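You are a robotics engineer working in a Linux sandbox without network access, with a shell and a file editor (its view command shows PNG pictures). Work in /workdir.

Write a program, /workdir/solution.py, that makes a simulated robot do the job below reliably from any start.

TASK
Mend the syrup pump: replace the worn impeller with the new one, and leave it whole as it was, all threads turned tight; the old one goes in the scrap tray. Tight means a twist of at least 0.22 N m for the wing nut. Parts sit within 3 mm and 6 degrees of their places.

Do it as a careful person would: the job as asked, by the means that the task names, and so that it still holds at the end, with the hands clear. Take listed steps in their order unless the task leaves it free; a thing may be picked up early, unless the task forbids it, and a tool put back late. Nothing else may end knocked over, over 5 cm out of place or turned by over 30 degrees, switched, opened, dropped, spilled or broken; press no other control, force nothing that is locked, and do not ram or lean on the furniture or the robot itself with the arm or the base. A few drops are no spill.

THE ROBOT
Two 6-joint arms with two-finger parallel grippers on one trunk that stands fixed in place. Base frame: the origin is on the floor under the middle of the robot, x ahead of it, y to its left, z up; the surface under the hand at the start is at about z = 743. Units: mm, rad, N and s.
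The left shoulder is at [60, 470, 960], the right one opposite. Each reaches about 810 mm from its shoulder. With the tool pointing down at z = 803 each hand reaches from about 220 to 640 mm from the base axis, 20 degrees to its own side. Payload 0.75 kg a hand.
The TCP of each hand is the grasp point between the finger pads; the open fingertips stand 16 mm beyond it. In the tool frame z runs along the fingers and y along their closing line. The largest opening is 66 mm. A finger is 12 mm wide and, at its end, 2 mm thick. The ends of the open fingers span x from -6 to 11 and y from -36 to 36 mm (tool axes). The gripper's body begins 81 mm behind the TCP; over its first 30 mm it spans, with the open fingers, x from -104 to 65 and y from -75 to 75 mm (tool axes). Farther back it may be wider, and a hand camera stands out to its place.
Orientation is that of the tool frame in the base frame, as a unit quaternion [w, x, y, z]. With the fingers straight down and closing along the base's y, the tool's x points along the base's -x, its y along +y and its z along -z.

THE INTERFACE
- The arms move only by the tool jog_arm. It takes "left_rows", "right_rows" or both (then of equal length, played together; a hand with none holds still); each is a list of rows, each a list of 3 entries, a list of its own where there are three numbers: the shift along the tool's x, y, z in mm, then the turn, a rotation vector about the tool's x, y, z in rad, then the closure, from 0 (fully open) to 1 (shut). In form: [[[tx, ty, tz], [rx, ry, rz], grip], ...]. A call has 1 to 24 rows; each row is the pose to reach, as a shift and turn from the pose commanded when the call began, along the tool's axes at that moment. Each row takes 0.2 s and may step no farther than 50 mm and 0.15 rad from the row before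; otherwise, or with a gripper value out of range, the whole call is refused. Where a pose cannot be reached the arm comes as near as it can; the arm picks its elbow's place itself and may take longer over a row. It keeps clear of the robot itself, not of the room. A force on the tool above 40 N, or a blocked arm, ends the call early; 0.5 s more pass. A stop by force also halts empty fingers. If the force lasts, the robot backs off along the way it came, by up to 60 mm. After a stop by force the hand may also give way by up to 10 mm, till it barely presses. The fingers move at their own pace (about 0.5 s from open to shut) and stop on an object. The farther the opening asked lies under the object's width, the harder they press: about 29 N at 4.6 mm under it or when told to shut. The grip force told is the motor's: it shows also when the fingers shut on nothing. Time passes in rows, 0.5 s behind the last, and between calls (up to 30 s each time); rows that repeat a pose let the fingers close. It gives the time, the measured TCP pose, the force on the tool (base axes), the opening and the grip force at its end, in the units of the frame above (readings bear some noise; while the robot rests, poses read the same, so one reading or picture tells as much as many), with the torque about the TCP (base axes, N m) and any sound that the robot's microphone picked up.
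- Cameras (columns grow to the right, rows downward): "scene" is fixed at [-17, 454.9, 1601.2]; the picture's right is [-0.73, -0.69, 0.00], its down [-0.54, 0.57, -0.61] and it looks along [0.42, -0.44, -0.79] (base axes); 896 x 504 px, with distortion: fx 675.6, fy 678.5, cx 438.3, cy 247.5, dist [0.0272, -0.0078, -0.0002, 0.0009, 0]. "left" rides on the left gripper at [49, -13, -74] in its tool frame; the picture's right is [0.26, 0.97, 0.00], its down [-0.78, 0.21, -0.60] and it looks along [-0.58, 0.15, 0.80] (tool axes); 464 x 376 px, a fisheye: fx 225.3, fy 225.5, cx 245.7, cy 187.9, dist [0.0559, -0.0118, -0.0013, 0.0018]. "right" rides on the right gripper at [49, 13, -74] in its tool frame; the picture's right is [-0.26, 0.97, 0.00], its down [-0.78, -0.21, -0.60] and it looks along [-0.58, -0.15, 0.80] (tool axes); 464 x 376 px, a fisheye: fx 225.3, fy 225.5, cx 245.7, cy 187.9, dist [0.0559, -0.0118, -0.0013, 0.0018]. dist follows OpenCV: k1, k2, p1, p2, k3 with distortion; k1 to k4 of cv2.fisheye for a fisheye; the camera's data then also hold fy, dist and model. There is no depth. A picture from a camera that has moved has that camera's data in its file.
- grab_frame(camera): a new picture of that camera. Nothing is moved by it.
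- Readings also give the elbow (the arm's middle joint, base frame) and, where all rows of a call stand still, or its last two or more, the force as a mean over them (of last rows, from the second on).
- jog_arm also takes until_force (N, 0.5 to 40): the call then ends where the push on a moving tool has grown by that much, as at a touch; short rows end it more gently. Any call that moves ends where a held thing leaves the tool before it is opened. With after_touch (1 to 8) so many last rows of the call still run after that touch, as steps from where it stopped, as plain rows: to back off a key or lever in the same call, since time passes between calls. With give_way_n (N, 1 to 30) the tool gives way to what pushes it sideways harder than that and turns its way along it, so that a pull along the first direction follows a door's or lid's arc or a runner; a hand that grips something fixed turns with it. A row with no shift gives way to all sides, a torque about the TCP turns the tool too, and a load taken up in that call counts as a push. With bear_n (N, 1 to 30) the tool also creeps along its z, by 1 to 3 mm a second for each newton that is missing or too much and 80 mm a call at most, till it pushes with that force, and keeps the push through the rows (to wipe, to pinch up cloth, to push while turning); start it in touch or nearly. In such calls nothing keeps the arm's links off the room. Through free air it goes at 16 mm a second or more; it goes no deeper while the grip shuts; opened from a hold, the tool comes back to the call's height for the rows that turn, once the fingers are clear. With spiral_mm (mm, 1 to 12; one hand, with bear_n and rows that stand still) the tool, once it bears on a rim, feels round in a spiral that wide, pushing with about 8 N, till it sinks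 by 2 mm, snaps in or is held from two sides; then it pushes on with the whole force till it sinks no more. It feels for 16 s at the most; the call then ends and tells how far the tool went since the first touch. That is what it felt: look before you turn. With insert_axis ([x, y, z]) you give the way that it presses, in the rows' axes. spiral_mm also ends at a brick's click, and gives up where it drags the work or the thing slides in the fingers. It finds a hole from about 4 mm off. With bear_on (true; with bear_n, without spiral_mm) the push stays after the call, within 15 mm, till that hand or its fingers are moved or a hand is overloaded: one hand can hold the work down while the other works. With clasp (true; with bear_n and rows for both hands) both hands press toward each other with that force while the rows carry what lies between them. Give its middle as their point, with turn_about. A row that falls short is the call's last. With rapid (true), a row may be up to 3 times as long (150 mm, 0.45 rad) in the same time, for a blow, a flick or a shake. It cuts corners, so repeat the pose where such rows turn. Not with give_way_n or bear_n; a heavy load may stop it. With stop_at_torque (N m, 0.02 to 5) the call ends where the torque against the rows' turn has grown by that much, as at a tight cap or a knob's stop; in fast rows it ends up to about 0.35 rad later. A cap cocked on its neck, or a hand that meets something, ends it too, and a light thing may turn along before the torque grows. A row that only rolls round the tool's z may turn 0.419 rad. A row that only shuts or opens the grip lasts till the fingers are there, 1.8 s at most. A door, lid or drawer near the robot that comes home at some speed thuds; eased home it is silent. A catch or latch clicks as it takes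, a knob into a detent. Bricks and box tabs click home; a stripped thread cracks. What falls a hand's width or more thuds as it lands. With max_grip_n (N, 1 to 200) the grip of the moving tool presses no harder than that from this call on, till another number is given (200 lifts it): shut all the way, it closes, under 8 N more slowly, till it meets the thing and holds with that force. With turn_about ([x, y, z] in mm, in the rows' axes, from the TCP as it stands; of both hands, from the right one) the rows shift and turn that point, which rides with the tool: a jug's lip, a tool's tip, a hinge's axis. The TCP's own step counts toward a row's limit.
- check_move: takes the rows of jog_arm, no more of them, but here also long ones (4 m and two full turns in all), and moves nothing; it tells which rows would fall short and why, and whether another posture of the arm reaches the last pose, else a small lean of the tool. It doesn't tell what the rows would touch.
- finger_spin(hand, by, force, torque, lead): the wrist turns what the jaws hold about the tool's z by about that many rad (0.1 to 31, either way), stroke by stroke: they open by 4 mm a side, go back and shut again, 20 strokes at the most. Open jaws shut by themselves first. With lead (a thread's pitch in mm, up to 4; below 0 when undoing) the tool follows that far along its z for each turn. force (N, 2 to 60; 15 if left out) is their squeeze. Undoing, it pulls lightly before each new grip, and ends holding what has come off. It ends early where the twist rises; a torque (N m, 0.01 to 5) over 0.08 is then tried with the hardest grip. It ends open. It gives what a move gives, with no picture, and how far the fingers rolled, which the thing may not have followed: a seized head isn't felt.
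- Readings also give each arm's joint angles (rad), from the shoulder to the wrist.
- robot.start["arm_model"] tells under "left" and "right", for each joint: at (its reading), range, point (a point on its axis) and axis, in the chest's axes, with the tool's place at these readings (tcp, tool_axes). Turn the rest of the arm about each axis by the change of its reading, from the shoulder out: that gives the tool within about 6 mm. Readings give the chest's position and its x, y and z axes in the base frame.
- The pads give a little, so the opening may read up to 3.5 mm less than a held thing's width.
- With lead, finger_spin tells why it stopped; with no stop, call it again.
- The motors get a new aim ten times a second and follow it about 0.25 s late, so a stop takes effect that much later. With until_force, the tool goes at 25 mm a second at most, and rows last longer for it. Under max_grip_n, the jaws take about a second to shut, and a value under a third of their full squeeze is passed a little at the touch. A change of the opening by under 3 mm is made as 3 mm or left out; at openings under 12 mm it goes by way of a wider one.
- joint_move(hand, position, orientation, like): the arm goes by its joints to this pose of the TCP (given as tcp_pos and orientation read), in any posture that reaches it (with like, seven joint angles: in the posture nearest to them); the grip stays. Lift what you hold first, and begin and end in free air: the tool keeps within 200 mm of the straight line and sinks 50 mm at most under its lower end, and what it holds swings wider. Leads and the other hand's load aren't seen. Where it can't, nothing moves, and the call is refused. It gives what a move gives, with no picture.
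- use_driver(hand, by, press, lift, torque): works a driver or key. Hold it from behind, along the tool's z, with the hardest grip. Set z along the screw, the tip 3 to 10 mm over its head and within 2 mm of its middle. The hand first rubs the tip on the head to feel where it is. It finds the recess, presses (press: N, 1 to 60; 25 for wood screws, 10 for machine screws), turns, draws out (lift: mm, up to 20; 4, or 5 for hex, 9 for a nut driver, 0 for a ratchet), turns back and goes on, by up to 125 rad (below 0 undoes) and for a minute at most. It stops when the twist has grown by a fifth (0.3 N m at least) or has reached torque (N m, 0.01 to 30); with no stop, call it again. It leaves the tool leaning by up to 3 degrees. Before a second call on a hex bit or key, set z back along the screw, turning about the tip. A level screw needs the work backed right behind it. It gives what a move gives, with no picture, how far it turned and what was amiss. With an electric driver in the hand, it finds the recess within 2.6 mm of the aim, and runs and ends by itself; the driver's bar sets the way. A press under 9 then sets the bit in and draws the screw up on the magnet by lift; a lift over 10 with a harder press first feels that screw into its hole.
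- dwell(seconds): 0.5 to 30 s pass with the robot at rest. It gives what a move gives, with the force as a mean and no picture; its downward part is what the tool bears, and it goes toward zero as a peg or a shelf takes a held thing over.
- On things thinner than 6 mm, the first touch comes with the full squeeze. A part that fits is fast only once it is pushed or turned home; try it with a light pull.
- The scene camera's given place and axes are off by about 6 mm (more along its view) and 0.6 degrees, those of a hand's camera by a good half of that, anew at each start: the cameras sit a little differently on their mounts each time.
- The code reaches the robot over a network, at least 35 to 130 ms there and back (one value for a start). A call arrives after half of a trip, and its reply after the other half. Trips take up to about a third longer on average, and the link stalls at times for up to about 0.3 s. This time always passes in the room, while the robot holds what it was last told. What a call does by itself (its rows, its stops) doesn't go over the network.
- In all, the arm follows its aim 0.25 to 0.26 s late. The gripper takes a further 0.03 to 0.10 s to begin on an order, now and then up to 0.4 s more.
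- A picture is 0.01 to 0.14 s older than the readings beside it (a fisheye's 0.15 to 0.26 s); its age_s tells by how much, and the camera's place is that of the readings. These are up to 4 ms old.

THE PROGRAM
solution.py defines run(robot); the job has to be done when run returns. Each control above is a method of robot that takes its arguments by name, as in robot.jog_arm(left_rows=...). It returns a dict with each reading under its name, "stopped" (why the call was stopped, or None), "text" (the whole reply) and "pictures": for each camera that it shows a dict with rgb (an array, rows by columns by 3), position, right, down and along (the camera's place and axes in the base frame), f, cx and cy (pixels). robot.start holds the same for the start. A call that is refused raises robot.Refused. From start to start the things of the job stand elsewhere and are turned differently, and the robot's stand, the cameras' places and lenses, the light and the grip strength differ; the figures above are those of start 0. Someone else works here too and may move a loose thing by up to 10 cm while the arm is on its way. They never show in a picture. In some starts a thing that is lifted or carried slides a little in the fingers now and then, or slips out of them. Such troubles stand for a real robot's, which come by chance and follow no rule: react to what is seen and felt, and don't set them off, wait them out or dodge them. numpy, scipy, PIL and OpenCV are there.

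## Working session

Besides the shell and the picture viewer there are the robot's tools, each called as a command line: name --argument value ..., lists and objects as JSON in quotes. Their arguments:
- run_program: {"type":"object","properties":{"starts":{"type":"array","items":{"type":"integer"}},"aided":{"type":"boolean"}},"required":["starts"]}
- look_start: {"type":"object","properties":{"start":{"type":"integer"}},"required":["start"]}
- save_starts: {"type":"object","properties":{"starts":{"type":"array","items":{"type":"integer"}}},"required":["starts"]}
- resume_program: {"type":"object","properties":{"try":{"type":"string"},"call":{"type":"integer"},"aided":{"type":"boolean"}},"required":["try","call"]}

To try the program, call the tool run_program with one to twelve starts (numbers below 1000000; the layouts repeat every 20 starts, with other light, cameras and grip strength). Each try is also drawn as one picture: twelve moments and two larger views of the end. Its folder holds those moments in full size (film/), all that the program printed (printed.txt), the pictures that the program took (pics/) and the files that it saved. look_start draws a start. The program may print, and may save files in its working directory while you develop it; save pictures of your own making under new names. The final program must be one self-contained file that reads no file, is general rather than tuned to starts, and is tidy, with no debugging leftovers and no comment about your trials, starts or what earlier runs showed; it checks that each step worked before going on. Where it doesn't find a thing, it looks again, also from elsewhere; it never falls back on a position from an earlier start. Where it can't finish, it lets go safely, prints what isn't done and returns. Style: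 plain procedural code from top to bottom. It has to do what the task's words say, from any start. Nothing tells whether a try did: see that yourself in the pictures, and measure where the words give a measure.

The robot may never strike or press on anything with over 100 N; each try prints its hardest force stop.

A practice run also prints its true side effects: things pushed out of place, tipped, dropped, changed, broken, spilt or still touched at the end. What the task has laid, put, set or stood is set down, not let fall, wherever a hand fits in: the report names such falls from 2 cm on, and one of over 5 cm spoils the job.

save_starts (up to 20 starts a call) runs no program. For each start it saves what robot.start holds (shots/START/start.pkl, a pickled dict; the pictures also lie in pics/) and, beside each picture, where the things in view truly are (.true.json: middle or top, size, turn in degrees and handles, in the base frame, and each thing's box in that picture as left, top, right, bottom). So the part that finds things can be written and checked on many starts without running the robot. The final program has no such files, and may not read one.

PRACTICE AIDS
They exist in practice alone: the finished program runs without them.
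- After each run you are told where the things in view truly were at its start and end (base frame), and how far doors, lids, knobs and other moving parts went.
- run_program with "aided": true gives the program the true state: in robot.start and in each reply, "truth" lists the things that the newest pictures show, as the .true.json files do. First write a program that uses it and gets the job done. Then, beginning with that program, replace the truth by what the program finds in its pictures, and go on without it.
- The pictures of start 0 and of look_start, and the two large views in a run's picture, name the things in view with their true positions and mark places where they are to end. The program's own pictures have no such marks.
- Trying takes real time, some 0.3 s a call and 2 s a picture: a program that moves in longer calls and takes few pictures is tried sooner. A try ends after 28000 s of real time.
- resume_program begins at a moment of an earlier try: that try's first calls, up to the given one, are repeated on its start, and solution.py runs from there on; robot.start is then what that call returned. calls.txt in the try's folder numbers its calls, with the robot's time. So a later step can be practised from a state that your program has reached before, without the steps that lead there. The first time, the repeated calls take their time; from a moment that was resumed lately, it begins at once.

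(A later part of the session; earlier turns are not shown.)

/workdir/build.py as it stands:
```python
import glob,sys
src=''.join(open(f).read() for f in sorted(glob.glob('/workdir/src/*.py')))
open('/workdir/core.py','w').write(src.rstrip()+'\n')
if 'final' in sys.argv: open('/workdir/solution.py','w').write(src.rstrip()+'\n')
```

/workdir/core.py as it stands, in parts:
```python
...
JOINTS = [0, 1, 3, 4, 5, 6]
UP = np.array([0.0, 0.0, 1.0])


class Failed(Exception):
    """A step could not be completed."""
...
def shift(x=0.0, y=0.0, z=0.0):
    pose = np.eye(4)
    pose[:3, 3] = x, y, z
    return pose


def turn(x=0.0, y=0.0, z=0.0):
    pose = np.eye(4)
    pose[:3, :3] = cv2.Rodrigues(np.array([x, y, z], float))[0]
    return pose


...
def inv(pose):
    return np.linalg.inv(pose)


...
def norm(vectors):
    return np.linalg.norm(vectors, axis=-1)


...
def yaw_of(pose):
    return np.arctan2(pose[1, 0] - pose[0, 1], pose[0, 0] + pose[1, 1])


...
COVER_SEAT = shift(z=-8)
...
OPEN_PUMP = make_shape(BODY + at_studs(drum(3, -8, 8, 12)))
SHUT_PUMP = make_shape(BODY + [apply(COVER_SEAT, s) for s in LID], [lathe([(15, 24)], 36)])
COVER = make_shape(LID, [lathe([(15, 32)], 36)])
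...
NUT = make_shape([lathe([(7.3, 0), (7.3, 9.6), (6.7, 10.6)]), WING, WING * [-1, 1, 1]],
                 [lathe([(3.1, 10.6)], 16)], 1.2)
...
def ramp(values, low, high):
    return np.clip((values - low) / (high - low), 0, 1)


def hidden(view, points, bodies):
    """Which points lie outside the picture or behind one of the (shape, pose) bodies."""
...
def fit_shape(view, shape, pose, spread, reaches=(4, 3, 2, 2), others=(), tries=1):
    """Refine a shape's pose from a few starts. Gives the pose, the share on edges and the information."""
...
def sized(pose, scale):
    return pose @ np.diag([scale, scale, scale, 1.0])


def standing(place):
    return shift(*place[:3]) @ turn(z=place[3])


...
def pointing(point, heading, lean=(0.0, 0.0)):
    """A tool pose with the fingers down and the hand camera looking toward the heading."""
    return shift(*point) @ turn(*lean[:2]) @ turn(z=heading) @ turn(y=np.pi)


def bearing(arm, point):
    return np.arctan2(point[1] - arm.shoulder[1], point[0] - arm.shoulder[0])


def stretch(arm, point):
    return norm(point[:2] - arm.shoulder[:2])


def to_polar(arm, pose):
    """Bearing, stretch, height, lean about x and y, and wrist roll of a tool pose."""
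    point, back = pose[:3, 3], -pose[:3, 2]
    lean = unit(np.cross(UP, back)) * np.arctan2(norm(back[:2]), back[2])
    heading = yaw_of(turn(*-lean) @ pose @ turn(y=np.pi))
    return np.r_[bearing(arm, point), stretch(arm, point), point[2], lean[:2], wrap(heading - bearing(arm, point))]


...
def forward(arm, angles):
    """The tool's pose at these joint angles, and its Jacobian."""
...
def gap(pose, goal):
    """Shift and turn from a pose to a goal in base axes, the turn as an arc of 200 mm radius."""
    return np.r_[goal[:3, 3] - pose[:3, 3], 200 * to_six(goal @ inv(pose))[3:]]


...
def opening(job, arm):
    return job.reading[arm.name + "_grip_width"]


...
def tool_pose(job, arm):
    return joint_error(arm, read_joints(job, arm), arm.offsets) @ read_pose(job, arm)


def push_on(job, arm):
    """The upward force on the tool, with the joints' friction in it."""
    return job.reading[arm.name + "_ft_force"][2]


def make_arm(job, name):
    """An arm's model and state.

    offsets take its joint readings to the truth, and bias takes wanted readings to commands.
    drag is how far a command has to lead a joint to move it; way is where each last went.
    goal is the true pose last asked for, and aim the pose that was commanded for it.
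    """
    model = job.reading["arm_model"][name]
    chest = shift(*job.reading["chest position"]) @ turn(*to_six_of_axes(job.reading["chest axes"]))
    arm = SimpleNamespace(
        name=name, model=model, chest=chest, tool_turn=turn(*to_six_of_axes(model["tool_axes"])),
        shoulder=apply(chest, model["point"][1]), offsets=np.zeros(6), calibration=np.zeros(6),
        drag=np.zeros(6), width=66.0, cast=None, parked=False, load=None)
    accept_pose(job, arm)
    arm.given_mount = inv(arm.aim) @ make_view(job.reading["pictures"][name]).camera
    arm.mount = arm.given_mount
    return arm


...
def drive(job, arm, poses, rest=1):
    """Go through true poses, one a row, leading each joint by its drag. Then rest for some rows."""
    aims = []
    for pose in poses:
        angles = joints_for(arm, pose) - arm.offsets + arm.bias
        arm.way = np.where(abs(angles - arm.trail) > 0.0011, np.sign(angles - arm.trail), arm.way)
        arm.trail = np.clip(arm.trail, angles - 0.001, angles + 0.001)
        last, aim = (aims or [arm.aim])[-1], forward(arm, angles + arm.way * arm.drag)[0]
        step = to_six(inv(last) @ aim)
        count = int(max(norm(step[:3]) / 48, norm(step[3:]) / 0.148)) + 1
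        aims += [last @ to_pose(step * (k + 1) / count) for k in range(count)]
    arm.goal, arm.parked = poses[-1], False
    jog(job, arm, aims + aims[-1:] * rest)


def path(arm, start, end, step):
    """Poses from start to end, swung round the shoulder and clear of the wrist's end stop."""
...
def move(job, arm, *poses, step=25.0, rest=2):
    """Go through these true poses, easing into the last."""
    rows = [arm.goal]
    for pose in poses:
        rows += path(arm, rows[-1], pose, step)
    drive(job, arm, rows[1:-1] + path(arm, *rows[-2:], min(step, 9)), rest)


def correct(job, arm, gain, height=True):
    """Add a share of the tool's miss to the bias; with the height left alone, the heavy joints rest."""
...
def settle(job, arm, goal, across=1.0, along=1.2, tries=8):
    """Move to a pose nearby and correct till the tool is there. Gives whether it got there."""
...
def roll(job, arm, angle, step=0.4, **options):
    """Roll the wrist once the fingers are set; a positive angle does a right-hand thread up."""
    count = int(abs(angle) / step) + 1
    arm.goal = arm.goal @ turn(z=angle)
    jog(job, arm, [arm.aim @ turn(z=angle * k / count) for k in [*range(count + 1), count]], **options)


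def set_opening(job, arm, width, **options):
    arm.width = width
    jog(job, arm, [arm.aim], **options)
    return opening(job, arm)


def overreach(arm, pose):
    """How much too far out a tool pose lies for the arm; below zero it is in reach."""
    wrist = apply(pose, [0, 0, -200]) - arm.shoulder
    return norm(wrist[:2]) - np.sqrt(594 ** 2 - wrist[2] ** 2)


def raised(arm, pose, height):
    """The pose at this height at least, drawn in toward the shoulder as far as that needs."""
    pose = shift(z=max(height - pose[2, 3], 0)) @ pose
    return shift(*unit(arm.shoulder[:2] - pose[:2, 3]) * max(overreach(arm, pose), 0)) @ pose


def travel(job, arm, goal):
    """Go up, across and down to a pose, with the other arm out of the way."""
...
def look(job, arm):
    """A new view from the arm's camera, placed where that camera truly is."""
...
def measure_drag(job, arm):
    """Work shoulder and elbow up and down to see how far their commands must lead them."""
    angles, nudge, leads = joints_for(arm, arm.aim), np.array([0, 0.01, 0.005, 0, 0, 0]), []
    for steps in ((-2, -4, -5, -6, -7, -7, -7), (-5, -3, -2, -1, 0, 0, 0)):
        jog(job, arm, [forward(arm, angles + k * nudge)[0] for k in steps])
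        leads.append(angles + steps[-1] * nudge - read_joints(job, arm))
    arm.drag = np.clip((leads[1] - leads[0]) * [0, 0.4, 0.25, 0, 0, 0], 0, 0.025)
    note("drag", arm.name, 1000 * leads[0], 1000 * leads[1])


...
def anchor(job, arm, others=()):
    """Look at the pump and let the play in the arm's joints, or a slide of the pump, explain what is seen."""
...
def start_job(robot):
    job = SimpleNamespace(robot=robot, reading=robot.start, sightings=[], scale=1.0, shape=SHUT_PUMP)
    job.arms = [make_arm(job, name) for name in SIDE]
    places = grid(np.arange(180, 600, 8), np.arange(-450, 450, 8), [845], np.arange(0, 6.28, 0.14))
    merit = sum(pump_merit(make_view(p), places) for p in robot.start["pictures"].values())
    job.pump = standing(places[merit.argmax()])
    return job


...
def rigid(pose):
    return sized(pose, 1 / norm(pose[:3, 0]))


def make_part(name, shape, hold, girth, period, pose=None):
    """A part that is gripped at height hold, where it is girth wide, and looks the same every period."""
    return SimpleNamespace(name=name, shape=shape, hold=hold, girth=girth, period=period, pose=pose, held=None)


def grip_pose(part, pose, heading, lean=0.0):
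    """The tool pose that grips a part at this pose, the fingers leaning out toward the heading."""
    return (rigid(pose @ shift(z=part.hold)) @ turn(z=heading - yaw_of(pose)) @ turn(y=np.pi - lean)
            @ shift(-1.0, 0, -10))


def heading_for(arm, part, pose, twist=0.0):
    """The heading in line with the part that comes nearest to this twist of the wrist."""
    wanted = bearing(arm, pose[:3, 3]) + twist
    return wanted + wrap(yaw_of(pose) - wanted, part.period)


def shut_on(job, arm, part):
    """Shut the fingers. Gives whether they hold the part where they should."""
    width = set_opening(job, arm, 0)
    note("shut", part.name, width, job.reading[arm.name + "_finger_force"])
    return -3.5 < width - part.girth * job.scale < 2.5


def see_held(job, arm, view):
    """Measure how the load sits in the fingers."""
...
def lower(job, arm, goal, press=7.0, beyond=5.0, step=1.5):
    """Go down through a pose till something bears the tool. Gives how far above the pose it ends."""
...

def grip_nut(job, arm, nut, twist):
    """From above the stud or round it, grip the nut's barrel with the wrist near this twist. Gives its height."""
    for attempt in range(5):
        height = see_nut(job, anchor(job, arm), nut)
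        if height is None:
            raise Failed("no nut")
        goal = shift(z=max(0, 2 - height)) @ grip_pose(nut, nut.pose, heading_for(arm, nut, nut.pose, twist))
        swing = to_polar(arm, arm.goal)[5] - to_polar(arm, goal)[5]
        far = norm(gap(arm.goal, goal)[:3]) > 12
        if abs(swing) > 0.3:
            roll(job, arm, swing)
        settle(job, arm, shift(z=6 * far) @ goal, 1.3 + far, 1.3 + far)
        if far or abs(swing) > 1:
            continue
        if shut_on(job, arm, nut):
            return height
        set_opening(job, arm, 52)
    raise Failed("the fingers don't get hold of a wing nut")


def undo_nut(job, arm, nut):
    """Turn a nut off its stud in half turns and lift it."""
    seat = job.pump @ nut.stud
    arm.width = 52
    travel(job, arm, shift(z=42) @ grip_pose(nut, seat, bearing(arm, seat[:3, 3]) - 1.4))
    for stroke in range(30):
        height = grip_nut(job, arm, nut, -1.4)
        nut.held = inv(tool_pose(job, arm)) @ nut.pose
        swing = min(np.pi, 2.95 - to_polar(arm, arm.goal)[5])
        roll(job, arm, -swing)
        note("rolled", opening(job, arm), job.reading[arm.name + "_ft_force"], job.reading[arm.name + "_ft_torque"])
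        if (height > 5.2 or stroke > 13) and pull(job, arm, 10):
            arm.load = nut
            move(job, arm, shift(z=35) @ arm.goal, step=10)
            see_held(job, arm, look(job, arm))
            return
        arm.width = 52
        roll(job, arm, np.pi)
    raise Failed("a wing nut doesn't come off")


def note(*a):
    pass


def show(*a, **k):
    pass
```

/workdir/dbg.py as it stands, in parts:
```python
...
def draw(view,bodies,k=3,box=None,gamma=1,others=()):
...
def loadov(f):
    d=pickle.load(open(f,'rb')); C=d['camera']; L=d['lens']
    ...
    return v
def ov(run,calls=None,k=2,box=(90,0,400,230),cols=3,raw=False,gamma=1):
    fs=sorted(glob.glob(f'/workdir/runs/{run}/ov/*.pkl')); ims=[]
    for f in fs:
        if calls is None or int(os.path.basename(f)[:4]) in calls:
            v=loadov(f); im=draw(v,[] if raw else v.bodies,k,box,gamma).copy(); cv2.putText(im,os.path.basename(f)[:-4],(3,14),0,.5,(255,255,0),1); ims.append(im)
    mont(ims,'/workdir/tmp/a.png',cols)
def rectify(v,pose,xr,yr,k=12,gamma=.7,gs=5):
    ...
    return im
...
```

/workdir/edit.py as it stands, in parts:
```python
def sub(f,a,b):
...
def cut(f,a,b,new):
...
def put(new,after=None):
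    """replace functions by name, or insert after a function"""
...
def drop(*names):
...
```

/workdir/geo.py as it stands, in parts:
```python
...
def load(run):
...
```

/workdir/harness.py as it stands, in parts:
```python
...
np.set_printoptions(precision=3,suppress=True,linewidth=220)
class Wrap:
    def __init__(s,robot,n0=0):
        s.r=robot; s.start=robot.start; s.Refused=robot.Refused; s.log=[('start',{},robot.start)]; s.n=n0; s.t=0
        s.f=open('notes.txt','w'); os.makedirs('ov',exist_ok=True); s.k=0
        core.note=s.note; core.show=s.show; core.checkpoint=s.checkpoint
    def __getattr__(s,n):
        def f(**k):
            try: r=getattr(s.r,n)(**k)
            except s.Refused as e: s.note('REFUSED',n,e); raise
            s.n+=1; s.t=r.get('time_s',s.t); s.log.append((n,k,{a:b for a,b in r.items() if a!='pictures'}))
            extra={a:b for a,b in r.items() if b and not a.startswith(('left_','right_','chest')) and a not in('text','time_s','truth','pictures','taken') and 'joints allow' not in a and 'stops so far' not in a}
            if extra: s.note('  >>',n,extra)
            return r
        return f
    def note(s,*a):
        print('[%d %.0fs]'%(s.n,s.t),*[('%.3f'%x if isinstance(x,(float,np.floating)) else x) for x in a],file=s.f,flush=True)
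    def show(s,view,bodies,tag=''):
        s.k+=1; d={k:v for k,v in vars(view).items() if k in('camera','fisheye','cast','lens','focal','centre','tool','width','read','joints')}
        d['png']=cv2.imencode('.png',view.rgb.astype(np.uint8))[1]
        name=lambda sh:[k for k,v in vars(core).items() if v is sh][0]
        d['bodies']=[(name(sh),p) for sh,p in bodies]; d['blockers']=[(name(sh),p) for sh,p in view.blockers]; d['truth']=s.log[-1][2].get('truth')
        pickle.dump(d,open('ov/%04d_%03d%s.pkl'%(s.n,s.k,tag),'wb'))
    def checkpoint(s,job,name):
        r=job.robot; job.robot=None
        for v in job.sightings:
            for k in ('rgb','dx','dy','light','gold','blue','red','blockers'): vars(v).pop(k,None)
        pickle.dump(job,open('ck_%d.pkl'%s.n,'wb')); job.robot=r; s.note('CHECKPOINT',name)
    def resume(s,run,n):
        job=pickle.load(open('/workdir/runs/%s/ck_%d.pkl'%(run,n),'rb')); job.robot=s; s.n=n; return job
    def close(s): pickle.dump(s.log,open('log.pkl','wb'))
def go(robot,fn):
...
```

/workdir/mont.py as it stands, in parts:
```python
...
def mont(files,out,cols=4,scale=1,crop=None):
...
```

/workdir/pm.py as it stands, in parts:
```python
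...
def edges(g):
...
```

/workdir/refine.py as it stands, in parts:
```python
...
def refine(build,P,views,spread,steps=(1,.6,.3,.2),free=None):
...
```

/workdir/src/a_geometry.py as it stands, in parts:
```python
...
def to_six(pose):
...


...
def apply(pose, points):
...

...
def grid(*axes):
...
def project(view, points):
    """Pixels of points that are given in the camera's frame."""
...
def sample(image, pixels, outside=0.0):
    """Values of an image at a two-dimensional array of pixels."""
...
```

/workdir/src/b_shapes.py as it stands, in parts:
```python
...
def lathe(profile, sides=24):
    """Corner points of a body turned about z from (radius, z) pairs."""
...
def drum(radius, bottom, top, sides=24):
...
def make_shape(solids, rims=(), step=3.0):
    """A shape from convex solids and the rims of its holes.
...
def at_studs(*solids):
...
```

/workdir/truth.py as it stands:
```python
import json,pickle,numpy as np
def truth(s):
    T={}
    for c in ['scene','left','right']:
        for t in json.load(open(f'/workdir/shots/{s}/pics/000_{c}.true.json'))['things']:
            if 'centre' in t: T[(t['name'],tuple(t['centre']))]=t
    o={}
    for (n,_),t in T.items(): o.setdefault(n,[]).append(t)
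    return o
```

```bash
cd /workdir && python3 - <<'E'
from edit import *
sub('d_motion',"forward(arm, angles + arm.way * arm.drag)[0]","forward(arm, angles + arm.way * arm.drag * stretch(arm, pose[:3, 3]))[0]")
sub('d_motion',"drag is how far a command has to lead a joint to move it; way is where each last went.","drag is how far a command has to lead a joint, for each mm of stretch; way is where each last went.")
sub('e_calibrate',"0, 0.025)\n","0, 0.025) / stretch(arm, arm.aim[:3, 3])\n")
put('''
def top_view(view, image, points, outside=0.0):
    """An image's values at a grid of points, with those that can't be seen set to outside."""
    values = sample(image, project(view, apply(inv(view.camera), points)))
    values[hidden(view, points.reshape(-1, 3), []).reshape(points.shape[:2])] = outside
    return values


def table_grid(xs, ys, z):
    return grid(xs, ys, [z]).reshape(len(xs), len(ys), 3)


def clearance(free, cell):
    """For each cell of a map, the distance to the nearest that isn't free."""
    return cell * cv2.distanceTransform(np.pad(free, 1).astype(np.uint8), cv2.DIST_L2, 5)[1:-1, 1:-1]


def bare(view):
    """How surely each pixel shows a bare stretch of table or board."""
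    level = np.log(cv2.GaussianBlur(view.rgb, (0, 0), 1.2) + 20)
    contrast = cv2.morphologyEx(level, cv2.MORPH_GRADIENT, np.ones((4, 4), np.uint8)).max(2)
    return (1 - ramp(contrast, 0.08, 0.16)) * (1 - view.red) * (1 - view.gold)
''','hidden')
E
python3 build.py; python3 - <<'E'
from dbg import *
ims=[]
for run in ('009_start9','009_start2'):
    job=pickle.load(open(f'runs/{run}/ck_49.pkl','rb'))
    V=[v for v in map(loadov,sorted(glob.glob(f'runs/{run}/ov/004*'))) if not v.bodies]
    for i,arm in enumerate(job.arms):
        P=table_grid(np.arange(200,560,3),arm.shoulder[1]+np.arange(-360,360,3),job.table)
        ims.append(np.vstack([top_view(v,v.rgb,P) for v in V[2*i:2*i+2]]+[np.repeat(255*np.max([top_view(v,bare(v),P) for v in V[2*i:2*i+2]],0)[...,None],3,2)]).astype(np.uint8))
mont(ims,'tmp/a.png',4,1.5)
E
```

```text
(no output)
```

View /workdir/tmp/a.png

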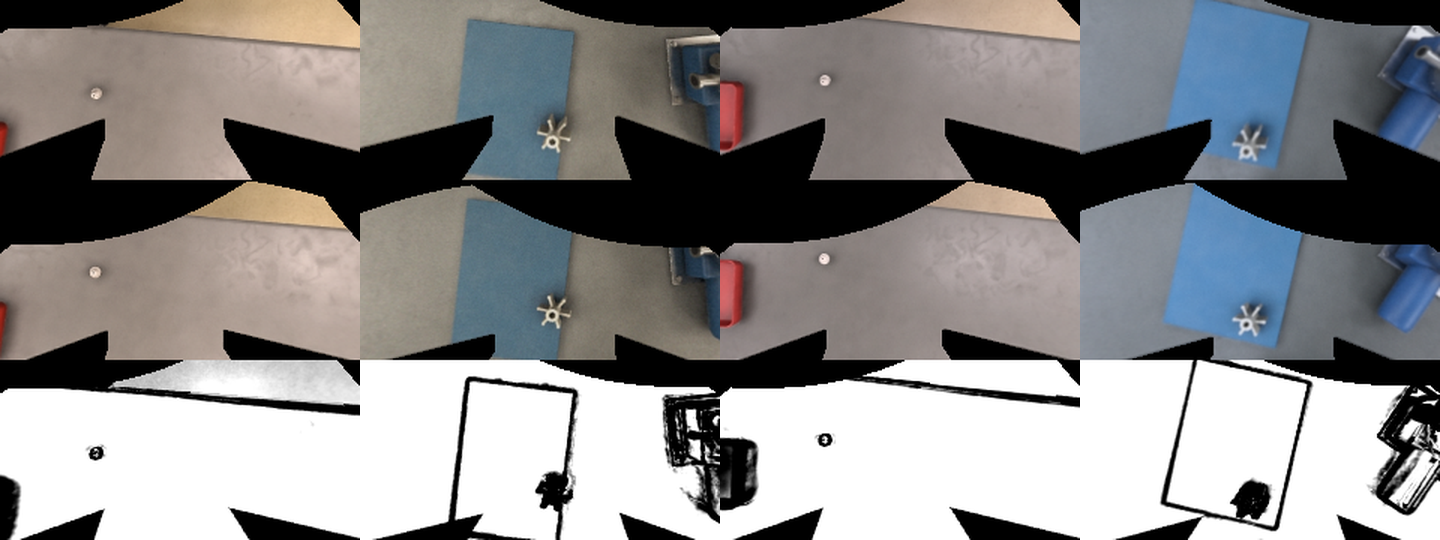

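```bash
cd /workdir && python3 - <<'E'
from edit import *
drop('table_grid')
sub('e_calibrate',"shape=SHUT_PUMP)","shape=SHUT_PUMP,\n                          ground=np.zeros((*CELLS.shape[:2], 3), np.float32))")
sub('a_geometry',"UP = np.array([0.0, 0.0, 1.0])\n","UP = np.array([0.0, 0.0, 1.0])\nCELL = 3\nCELLS = np.moveaxis(np.mgrid[180:660:CELL, -900:900:CELL], 0, 2).astype(float)\n")
put('''
def clearance(free):
    """For each cell of a map, the distance to the nearest that isn't free."""
    return CELL * cv2.distanceTransform(np.pad(free, 1).astype(np.uint8), cv2.DIST_L2, 5)[1:-1, 1:-1]
''')
drop('top_view')
put('''
def chart(job, view):
    """Enter in the map of the table how bare, blue and red it looks below this view."""
    near = norm(CELLS - view.camera[:2, 3]) < 1.3 * (view.camera[2, 3] - job.table)
    points = np.c_[CELLS[near], np.full(near.sum(), job.table + 4)]
    load = view.arm.load
    shown = ~hidden(view, points, [(job.shape, job.pump)] + ([(load.shape, view.tool @ load.held)] if load else []))
    near[near] = shown
    pixels = project(view, apply(inv(view.camera), points[shown]))
    job.ground[near] = sample(np.dstack([bare(view), view.blue, view.red]), pixels[:, None])[:, 0]


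def survey(job, arm, middle):
    """Views of the table round a point, from high above."""
    views = []
    for back in (70, -20):
        travel(job, arm, pointing([max(middle[0] - back, 290), middle[1], job.table + 250], 0.0))
        views.append(look(job, arm))
        chart(job, views[-1])
    return views


def free_spot(job, arm, part):
    """A bare place for a part in easy reach: the cover shows best on the board, the rest on the table."""
    room = clearance(job.ground[..., 0] > 0.5)
    board = cv2.blur(job.ground[..., 1], (7, 7)) > 0.5
    radius = job.scale * norm(part.shape.edges[:, :2]).max()
    from_pump, from_arm = norm(CELLS - job.pump[:2, 3]), norm(CELLS - arm.shoulder[:2])
    fit = (room > radius + 6) & (from_pump > 200) & (abs(from_arm - 390) < 110) & (abs(CELLS[..., 0] - 385) < 75)
    if not fit.any():
        raise Failed("there is no room to put down the " + part.name)
    cost = (0.3 * from_pump + 0.5 * abs(CELLS[..., 0] - 385) + 8 * np.maximum(radius + 35 - room, 0)
            + 150 * (board != (part.shape is COVER)))
    cell = np.unravel_index(np.where(fit, cost, np.inf).argmin(), cost.shape)
    return np.r_[CELLS[cell], job.table + 8 * board[cell]]


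def lean_for(arm, part, pose, rise):
    """The least lean of the fingers with which the arm gets to a part at this pose and this much above it."""
    for lean in np.arange(0, 0.66, 0.02):
        if overreach(arm, shift(z=rise) @ grip_pose(part, pose, bearing(arm, pose[:3, 3]), lean)) < 0:
            return lean
    return np.inf
''','heading_for')
put('''
def pull(job, arm, force, rise=3.5):
    """Pull on what is gripped, no harder than this. Gives whether it came up."""
    goal, start = arm.goal, tool_pose(job, arm)
    for level in np.arange(3, rise + 24, 3):
        drive(job, arm, [shift(z=level) @ goal], rest=1)
        note("pull", level, gap(start, tool_pose(job, arm)).round(1), job.reading[arm.name + "_ft_force"], opening(job, arm))
        if push_on(job, arm) < -force:
            break
        if tool_pose(job, arm)[2, 3] - start[2, 3] > rise:
            return True
        if tool_pose(job, arm)[2, 3] - start[2, 3] > 2:
            correct(job, arm, 0.6, height=False)
    drive(job, arm, [goal])
    return False


def set_down(job, arm, spot):
    """Stand the load on a spot and let go."""
    part = arm.load
    place = sized(standing([*spot, bearing(arm, spot) + yaw_of(turn(y=np.pi) @ part.held)]), job.scale)
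    travel(job, arm, shift(z=35) @ place @ inv(part.held))
    see_held(job, arm, look(job, arm))
    goal = place @ inv(part.held)
    settle(job, arm, shift(z=7) @ goal, 2.5, 2.5)
    lower(job, arm, goal, 5, 16)
    part.pose, arm.load = tool_pose(job, arm) @ part.held, None
    set_opening(job, arm, part.girth + 18)
    move(job, arm, raised(arm, arm.goal, arm.goal[2, 3] + 45), step=12)
''')
sub('f_work',"def grip_nut(job, arm, nut, twist):","def grip_nut(job, arm, nut, way):")
sub('f_work',"""        goal = shift(z=max(0, 2 - height)) @ grip_pose(nut, nut.pose, heading_for(arm, nut, nut.pose, twist))
""","""        ahead = bearing(arm, nut.pose[:3, 3])
        twist = heading_for(arm, nut, nut.pose, way * (TWIST + 0.3 - np.pi / 2)) - ahead + way * 0.3
        goal = shift(z=max(0, 2 - height)) @ grip_pose(nut, nut.pose, ahead + np.clip(twist, -TWIST, TWIST))
""")
sub('f_work',"        height = grip_nut(job, arm, nut, -1.4)\n","        height = grip_nut(job, arm, nut, -1)\n")
sub('f_work',"min(np.pi, 2.95 - to_polar(arm, arm.goal)[5])","TWIST - to_polar(arm, arm.goal)[5]")
sub('f_work',"(height > 5.2 or stroke > 13) and pull(job, arm, 10)","(height + swing / 6 > 6.3 or stroke > 9) and pull(job, arm, 12)")
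sub('f_work',"""        roll(job, arm, np.pi)
""","""        roll(job, arm, swing if swing > 5.5 else 2 * TWIST)
""")
sub('a_geometry',"CELL = 3\n","TWIST = 2.88\nCELL = 3\n")
E
python3 build.py; cat > solution.py <<'E'
import sys; sys.path.insert(0,'/workdir')
import harness,pickle
from core import *
def main(w):
    job=w.resume('009_start9',162); L,R=job.arms
    job.ground=np.zeros((*CELLS.shape[:2], 3), np.float32); R.drag/=400; L.drag/=550; job.shape=SHUT_PUMP
    for n in job.nuts: n.shape=NUT
    for k in (0,2):
        survey(job,R,[385,-430]); n=job.nuts[k]; undo_nut(job,R,n); set_down(job,R,free_spot(job,R,n)); w.show(look(job,R),[(NUT,n.pose)])
    survey(job,R,[385,-430]); w.checkpoint(job,'nuts')
    c=job.cover=make_part('cover',COVER,20,34,.01,job.pump@COVER_SEAT); p=job.pump[:3,3]; b=bearing(R,p); R.width=58
    G=grip_pose(c,c.pose,b); travel(job,R,shift(z=35)@G); anchor(job,R); settle(job,R,G); anchor(job,R); settle(job,R,G); shut_on(job,R,c)
    v=anchor(job,R); c.held=inv(v.tool)@c.pose
    if not pull(job,R,25,19): return
    R.load=c; job.shape=OPEN_PUMP; move(job,R,shift(z=25)@R.goal); see_held(job,R,anchor(job,R))
    set_down(job,R,free_spot(job,R,c)); w.show(look(job,R),[(COVER,c.pose)]); R.width=66
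    for h,z,back in ((-1.5,50,20),(1.5,50,20),(0,30,100),(0,30,30),(0,30,-30),(2.5,30,60)):
        travel(job,R,pointing(p+[-back*np.cos(b+h),-back*np.sin(b+h),z+15],b+h)); v=anchor(job,R); w.show(v,[(OPEN_PUMP,job.pump)])
    w.checkpoint(job,'open')
    p=np.array([457,-437,790.]); b=0
    for h,z,back in ((-1.5,50,20),(1.5,50,20),(0,10,100),(0,20,30),(0,20,-30),(2.5,10,70)):
        travel(job,R,pointing(p+[-back*np.cos(b+h),-back*np.sin(b+h),z+15],b+h)); w.show(look(job,R),[])
def run(robot): harness.go(robot,main)
E
cat > n.sh <<'E'
#!/bin/bash
# n.sh run [grep -E pattern] : compact notes
grep -E "${2:-.}" /workdir/runs/$1/notes.txt | sed -E 's/ +/ /g; s/([0-9]\.[0-9][0-9])[0-9]+/\1/g; s/^\[([0-9]+) [0-9]+s\]/\1/; s/\[ /[/g; s/ \]/]/g; s/ \[(-?0\.0* ?){3}\]//; s/,//g'
E
chmod +x n.sh
python3 - <<'E'
s=open('/workdir/harness.py').read()
s=s.replace("pickle.dump(job,open('ck_%d.pkl'%s.n,'wb'))","P(open('ck_%d.pkl'%s.n,'wb')).dump(job)").replace("job=pickle.load(open('/workdir/runs/%s/ck_%d.pkl'%(run,n),'rb'))","job=load(run,n)")
s=s.replace("class Wrap:",'''SH=lambda:{k:v for k,v in vars(core).items() if k.isupper() and hasattr(v,'edges')}
class P(pickle.Pickler):
    def persistent_id(s,o): return next((k for k,v in SH().items() if v is o),None) if isinstance(o,core.SimpleNamespace) else None
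class U(pickle.Unpickler):
    def persistent_load(s,k): return SH()[k]
def load(run,n): return U(open('/workdir/runs/%s/ck_%d.pkl'%(run,n),'rb')).load()
class Wrap:''')
open('/workdir/harness.py','w').write(s)
E
```

```text
(no output)
```

resume_program --try "009_start9" --call 162 --aided true

```text
start 9: the program ran to its end; ended at 636 s after 233 calls; force stops 0; side effects: none; picture: runs/010_start9/film.png
truly, at the start (base frame, mm): syrup pump middle [389.0, -125.0, 796.0], turned -85.0 degrees; new impeller middle [457.0, -437.0, 770.0], turned 17.0 degrees; pump cover middle [354.0, -129.0, 854.0], turned -85.0 degrees; wing nut middle [401.0, -124.0, 857.0], turned -150.0 degrees; wing nut middle [304.0, -80.0, 857.0], turned 43.0 degrees; wing nut middle [314.0, -186.0, 857.0], turned 94.0 degrees; scrap tray top [488.0, 65.0, 743.0], turned -99.0 degrees; scrap tray middle [488.0, 65.0, 752.0], turned -99.0 degrees; drip insert middle [378.0, 310.0, 752.0], turned -86.0 degrees; spares board middle [406.0, -523.0, 743.0], turned -97.0 degrees; pump leaflet middle [744.0, -302.0, 878.0], turned -87.0 degrees
truly, at the end (base frame, mm): syrup pump middle [389.0, -125.0, 796.0], turned -85.0 degrees; new impeller middle [457.0, -437.0, 770.0], turned 17.0 degrees; pump cover middle [370.0, -538.0, 764.0], turned -147.0 degrees; wing nut middle [387.0, -327.0, 750.0], turned 0.0 degrees; wing nut middle [344.0, -417.0, 758.0], turned 8.0 degrees; wing nut middle [459.0, -294.0, 750.0], turned 1.0 degrees; worn impeller middle [340.0, -130.0, 831.0], turned -85.0 degrees; scrap tray top [488.0, 65.0, 743.0], turned -99.0 degrees; spares board middle [406.0, -523.0, 743.0], turned -97.0 degrees; pump leaflet middle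 [744.0, -302.0, 878.0], turned -87.0 degrees; drip insert middle [378.0, 310.0, 752.0], turned -86.0 degrees
```

```bash
cd /workdir && ./n.sh 010_start9 "nut 0|nut 1\.|shut|CHECK|>>" | sed 's/nut [01]\...//' | tr '\n' ';' | cut -c1-2200; echo; ./n.sh 010_start9 | sed -n '/CHECKPOINT nuts/,$p' | grep -v lower; python3 - <<'E'
from dbg import *
V=[loadov(f) for f in sorted(glob.glob('runs/010_start9/ov/*'))[-12:]]
mont([draw(v,[],2,(100,0,400,250),.8) for v in V],'tmp/a.png',3)
E
```

```text
168  0.60 [0.38 -0.17 0.84 -0. 0. 0.43];171  0.64 [0.13 0.32 1.41 -0.00 0.00 0.43];173 shut nut 13.30 33.30;176  0.61 [0.06 -0.38 1.43 0.00 0.00 0.77];180 shut nut 13.90 33.10;183  0.69 [0.17 -0.31 2.67 -0. 0.00 -3.12];190  0.67 [0.61 0.12 2.26 -0.00 0.00 0.01];191 shut nut 13.30 32.90;194  0.57 [0.15 -0.47 2.78 0.00 0. 0.77];197 shut nut 13.90 33.00;200  0.70 [0.23 -0.38 3.83 -0.00 0.00 -3.12];202  0.67 [0.52 0.08 4.04 -0.00 0.00 0.02];204 shut nut 13.30 33.50;207  0.59 [0.17 -0.42 4.58 0.00 0. 0.77];211 shut nut 13.90 32.70;214  0.70 [0.13 -0.51 5.30 0.00 0. 0.03];217  0.70 [0.50 0.16 5.22 -0.00 0.00 0.03];219 shut nut 13.30 32.90;222  0.59 [0.2 -0.41 6.01 0.00 0. 0.77];225 shut nut 13.90 32.60;253  0.63 [0.25 -0.47 3.40 0. 0. 0.50];256  0.66 [0.13 0.28 1.27 -0.00 0. 0.50];258 shut nut 13.60 33.30;261  0.55 [0.12 0.31 1.93 0. 0.00 2.93];264 shut nut 13.90 33.40;267  0.72 [0.35 0.09 2.11 0.00 0.00 2.18];270  0.70 [-0.06 0.17 2.58 -0.00 -0. 2.19];271 shut nut 13.30 33.00;274  0.69 [0.27 0.11 3.00 -0. 0.00 2.90];276 shut nut 13.90 33.50;279  0.73 [0.24 0.14 3.97 0.00 0. 2.15];282  0.74 [-0.16 0.44 3.61 -0.00 0.00 2.15];284 shut nut 13.60 33.20;287  0.68 [0.09 0.18 4.75 -0. 0.00 2.90];290 shut nut 13.90 32.60;293  0.71 [0.19 0.16 5.55 0.00 0.00 2.16];297  0.67 [0.09 0.27 5.47 -0. 0.00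 2.17];299 shut nut 13.30 32.60;302  0.61 [0.09 0.16 6.38 0. 0.00 2.91];305 shut nut 13.90 33.00;329 CHECKPOINT nuts;334 shut cover 34.20 32.80;379 CHECKPOINT open;

329 CHECKPOINT nuts
331 anchor 0.66 [0. -1. 2. -1. -0. -6.]
332 settle 1 [-0.3 0.1 -0.9 0.4 0.4 -0.7]
333 anchor 0.57 [1. -0. 1. -2. 1. -2.]
333 settle 0 [-0.3 0.3 -0.8 0.7 0.4 -0.2]
334 shut cover 34.20 32.80
335 anchor 0.60 [1. -0. 1. -2. 1. -1.]
336 pull 3 [0. -0.1 0.1 -0. -0. 0.] [-0.4 -2.2 -4.9] 34.20
337 pull 6 [-0.8 -0.6 0.2 -0.7 0.5 0.1] [-1.8 -2.1 -9.1] 34.20
338 pull 9 [-0.6 -0.4 1.7 -1.5 1. 0.] [-1.2 -2.1 -10.5] 34.20
339 pull 12 [-0.4 -0.6 3.2 -2. 1.2 -0.] [-0.9 -1.1 -11.4] 34.20
340 pull 15 [-0.4 -0.6 4.4 -2.2 1.5 0.3] [0.5 0.4 -11.6] 34.20
341 pull 18 [-0.7 -0.4 5.6 -2.8 1.7 -0.2] [1.7 1.8 -11.7] 34.20
342 pull 21 [-0.7 -0.1 7.8 -2.5 2.7 0.1] [1.0 0.8 -11.8] 34.20
343 pull 24 [-0.7 -0. 11.2 -2.3 3.2 0.] [0.0 0.0 -11.7] 34.20
344 pull 27 [-0. 0.6 13.7 -0.7 2.7 -0.9] [-0.5 0.7 -11.2] 34.20
345 pull 30 [-0.3 0.3 17.6 -0.2 2.5 -0.6] [1.6 2.5 -9.5] 34.20
346 pull 33 [0.2 -0.3 20.6 -1.3 1.9 -0.6] [-1.3 -0.6 -11.5] 34.20
348 anchor 0.67 [-1. 2. 0. 1. -0. -4.]
348 held 0.53 [0.56 0.36 -0.00 0.01 -0.00 0.00]
351 held 0.59 [-0.04 0.03 -0.05 0.00 -0. 0.]
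352 settle 1 [-0.5 -0.5 -0.8 -0.1 0.8 0.1]
367 anchor 0.66 [-0. 1. 0. -1. 1. 1.]
370 anchor 0.60 [2. 0. 1. -4. -1. 3.]
372 anchor 0.63 [1. 0. 1. -5. -4. 1.]
374 anchor 0.64 [1. -0. -0. -1. -0. -1.]
376 anchor 0.67 [1. 0. 1. -1. 1. -2.]
379 anchor 0.60 [3. 0. 1. -6. 0. 4.]
379 CHECKPOINT open
```

View /workdir/tmp/a.png

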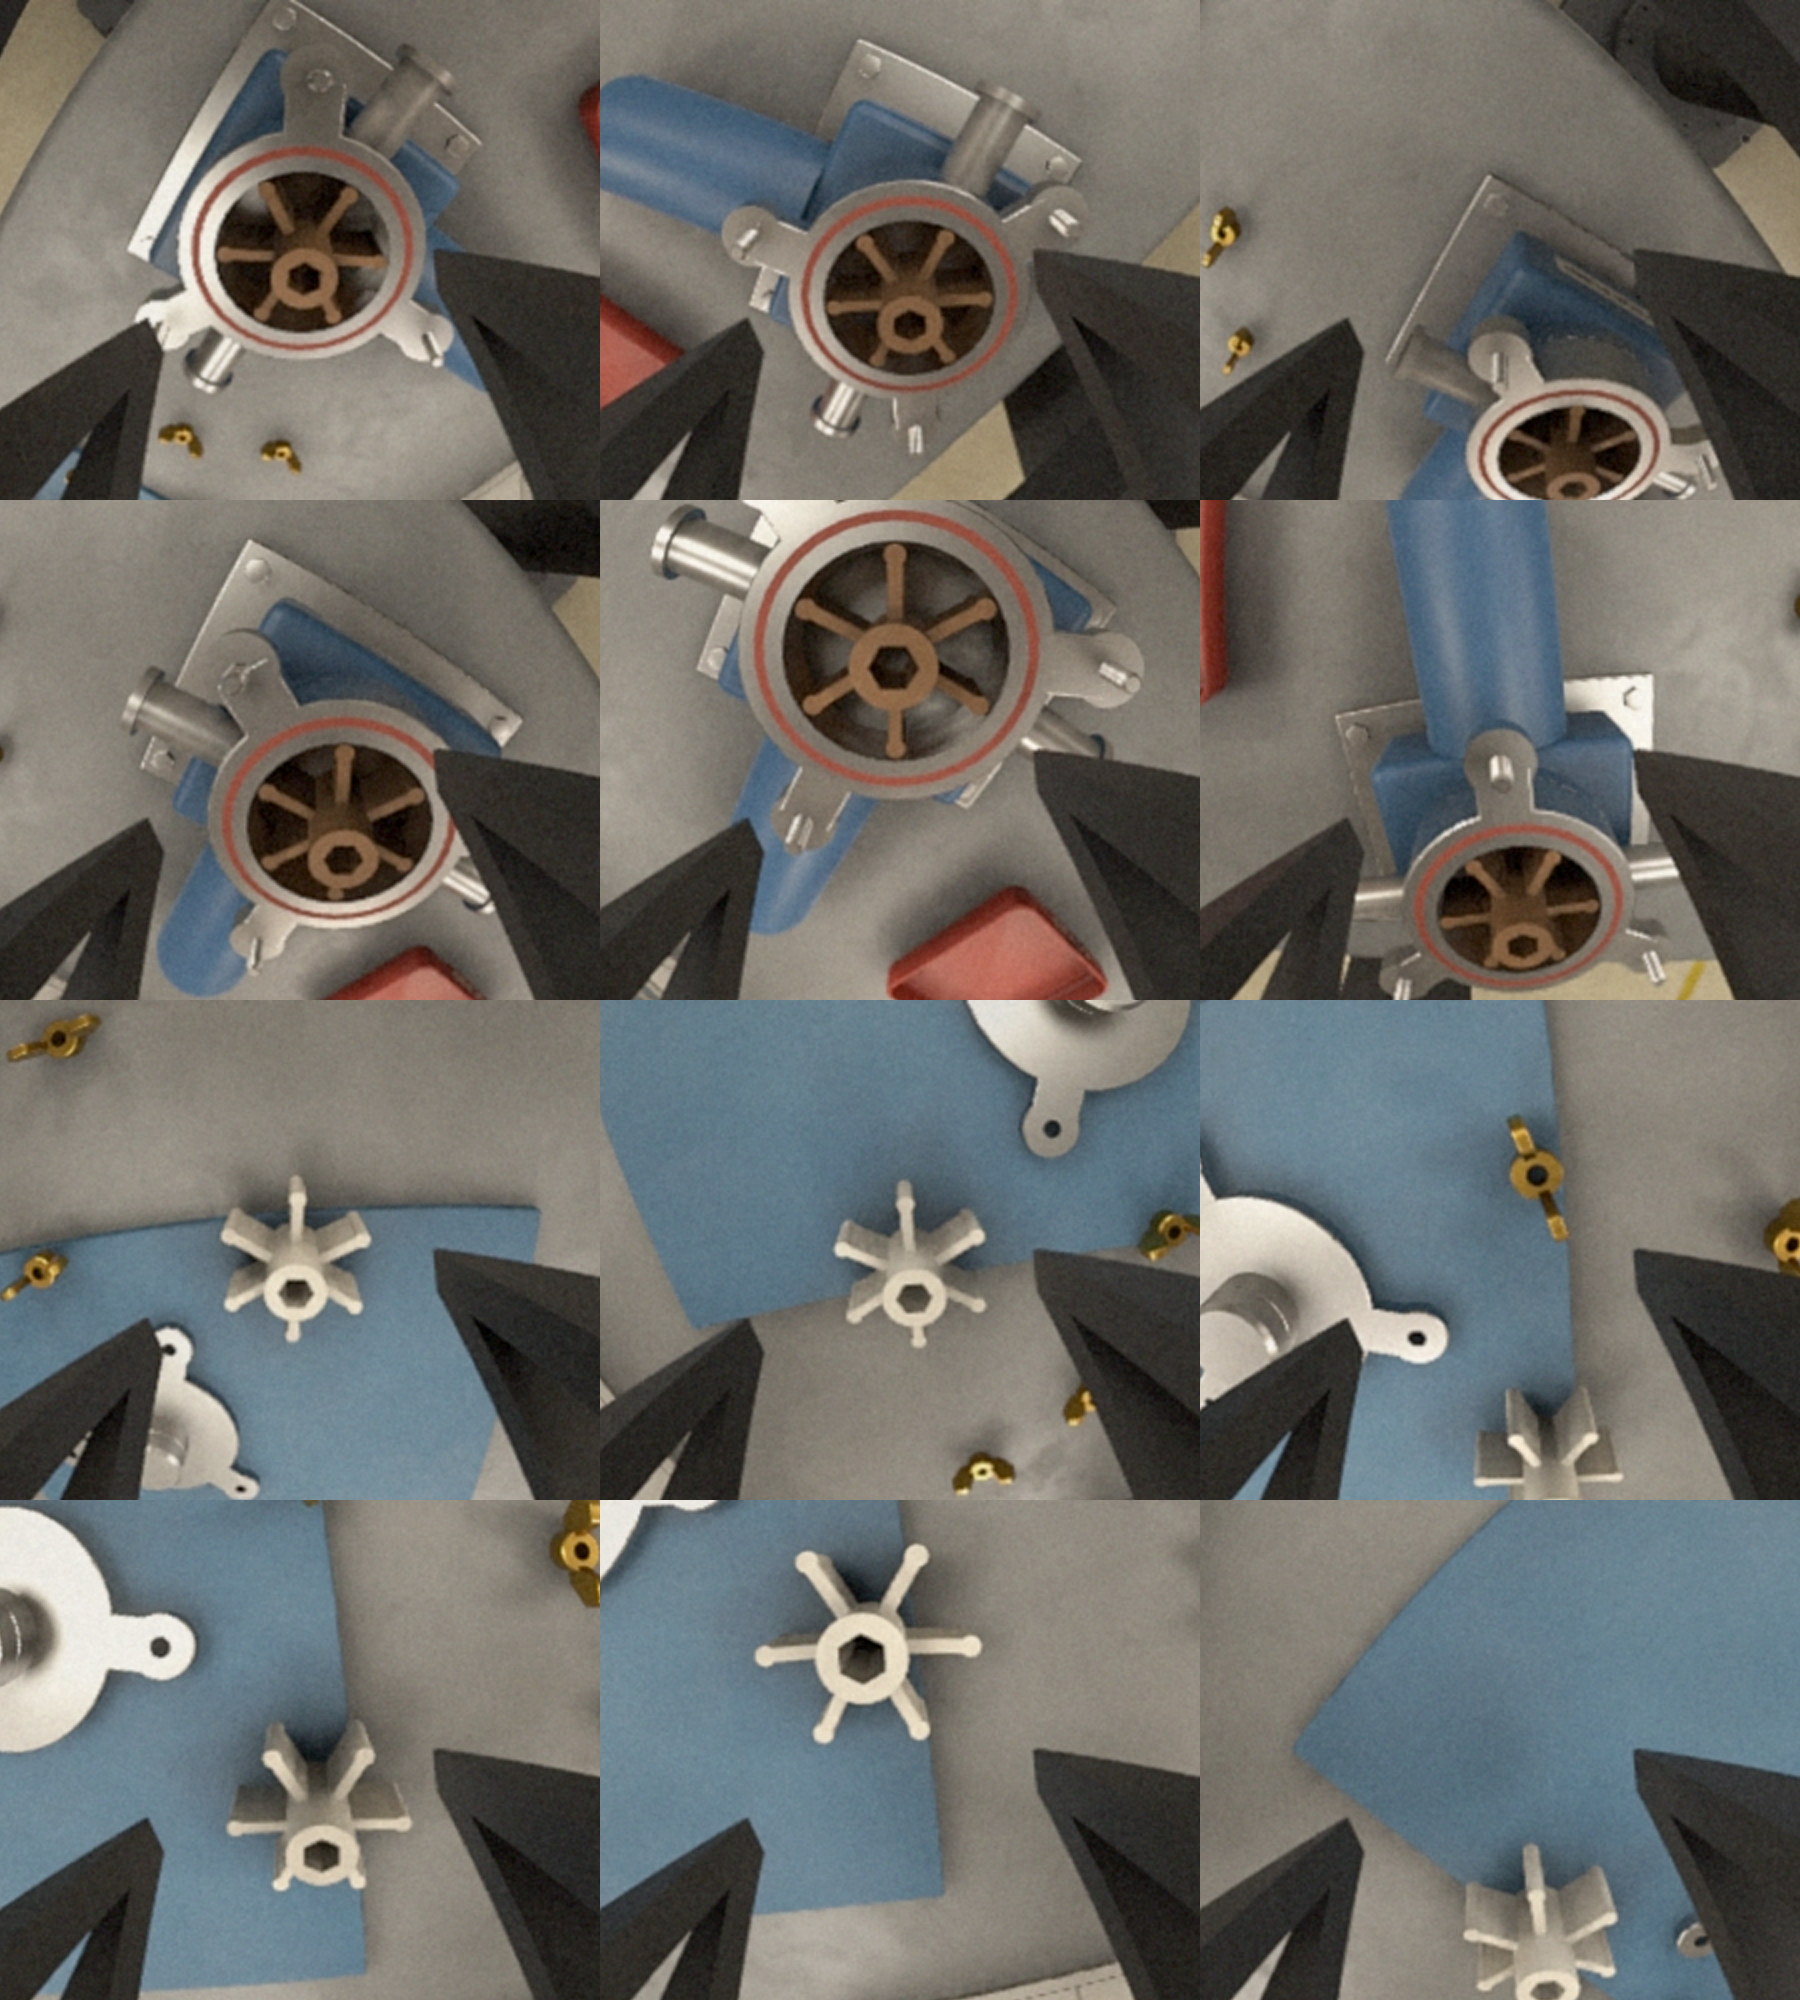

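```bash
cd /workdir && cat > t6.py <<'E'
from refine import *
V=[loadov(f) for f in sorted(glob.glob('runs/010_start9/ov/*'))[-12:]]
s=norm(V[0].bodies[0][1][:3,0])
P=dict(hr=10,hh=44,vh=28,t=1.5,br=2.4,bx=27.6,hex=5.8)
def imp(p):
    p=SimpleNamespace(**p); S=[grid([5,p.bx],[-p.t,p.t],[0,p.vh]),drum(p.br,0,p.vh,10)+[p.bx,0,0]]
    return make_shape([drum(p.hr,0,p.hh)]+[apply(turn(z=k*np.pi/3),q) for k in range(6) for q in S],[apply(turn(z=np.pi/6),lathe([(p.hex,p.hh)],6))],2)
I=imp(P); W=V[6:]
for v in W: v.pose,sh,_=fit_shape(v,I,sized(standing([455,-440,750,np.radians(17)]),s),[2,2,2,.01,.01,.05],tries=15)
P=refine(imp,P,W,[1,1,1,.005,.005,.02],steps=(.5,.3,.2,.1),free=[k for k in P if k!='bx']); I=imp(P)
for v in W: print(to_six(rigid(v.pose)))
for v in V[:6]:
    v.pose=v.bodies[0][1]; v.imp,sh,_=fit_shape(v,I,v.pose@shift(z=-36)@turn(z=np.pi/2),[.5,.5,2,.005,.005,.05],tries=8,others=[]); print(sh,to_six(inv(v.pose)@v.imp)); v.others=[(I,v.imp)]
Q=dict(b=31,r1=36.5,r2=38.5,hr=44,lr=11,lw=9,sr=3,st=8,lb=-18)
def opn(p):
    p=SimpleNamespace(**p)
    return make_shape(BODY[:3]+BODY[4:7]+[drum(p.hr,-48,-8,72)]+at_studs(drum(p.lr,p.lb,-8),grid([-20,0],[-p.lw,p.lw],[p.lb,-8]),drum(p.sr,-8,p.st,12)),[lathe([(r,-8)],72) for r in(p.b,p.r1,p.r2)])
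Q=refine(opn,Q,V[:6],[1,1,1,.005,.005,.01],steps=(.5,.3,.2,.1))
mont([draw(V[4],[(opn(Q),V[4].pose)],3,(120,0,380,190),.8),draw(V[10],[(I,V[10].pose)],4,(160,0,320,142),.8),rectify(V[9],shift(370,-470,750+8),(-25,45),(-25,45),8)],'tmp/a.png',3)
E
python3 t6.py
```

```text
0.5 0.757 [0.67 0.65 0.5  0.54 0.51 0.59]
0.3 0.793 [0.82 0.79 0.67 0.73 0.77 0.75]
0.2 0.794 [0.82 0.79 0.67 0.73 0.78 0.75]
0.1 0.799 [0.83 0.8  0.66 0.73 0.79 0.74]
{'hr': 10.5, 'hh': 44.7, 'vh': 27.5, 't': 2.0, 'br': 2.5, 'bx': 27.6, 'hex': 5.8}
[ 453.59 -438.92  749.56   -0.      0.01    0.31]
[ 453.54 -439.6   749.24   -0.      0.      0.3 ]
[ 451.68 -438.42  748.41   -0.      0.      0.3 ]
[ 452.56 -439.17  749.21   -0.      0.01    0.3 ]
[ 453.86 -439.07  749.92    0.      0.01    0.3 ]
[ 454.89 -440.03  749.38    0.      0.      0.3 ]
0.520710095328392 [ -0.04  -0.12 -35.72   0.     0.     1.57]
0.5295528995433764 [  0.16   0.07 -36.04   0.     0.     1.57]
0.44184068345254457 [  0.04  -0.11 -36.42   0.    -0.     1.57]
0.5234714856948339 [ -0.09  -0.12 -35.58   0.    -0.     1.57]
0.6872020598006195 [ -0.01   0.06 -35.53   0.     0.     1.57]
0.5021011550505438 [  0.07  -0.   -36.1    0.     0.     1.57]
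0.5 0.73 [0.66 0.62 0.64 0.64 0.67 0.6 ]
0.3 0.754 [0.74 0.7  0.7  0.7  0.75 0.68]
0.2 0.756 [0.74 0.71 0.71 0.7  0.74 0.68]
0.1 0.758 [0.75 0.71 0.71 0.71 0.76 0.68]
{'b': 30.8, 'r1': 36.0, 'r2': 39.1, 'hr': 44, 'lr': 11.2, 'lw': 9.2, 'sr': 2.9, 'st': 7.8, 'lb': -18.4}
```

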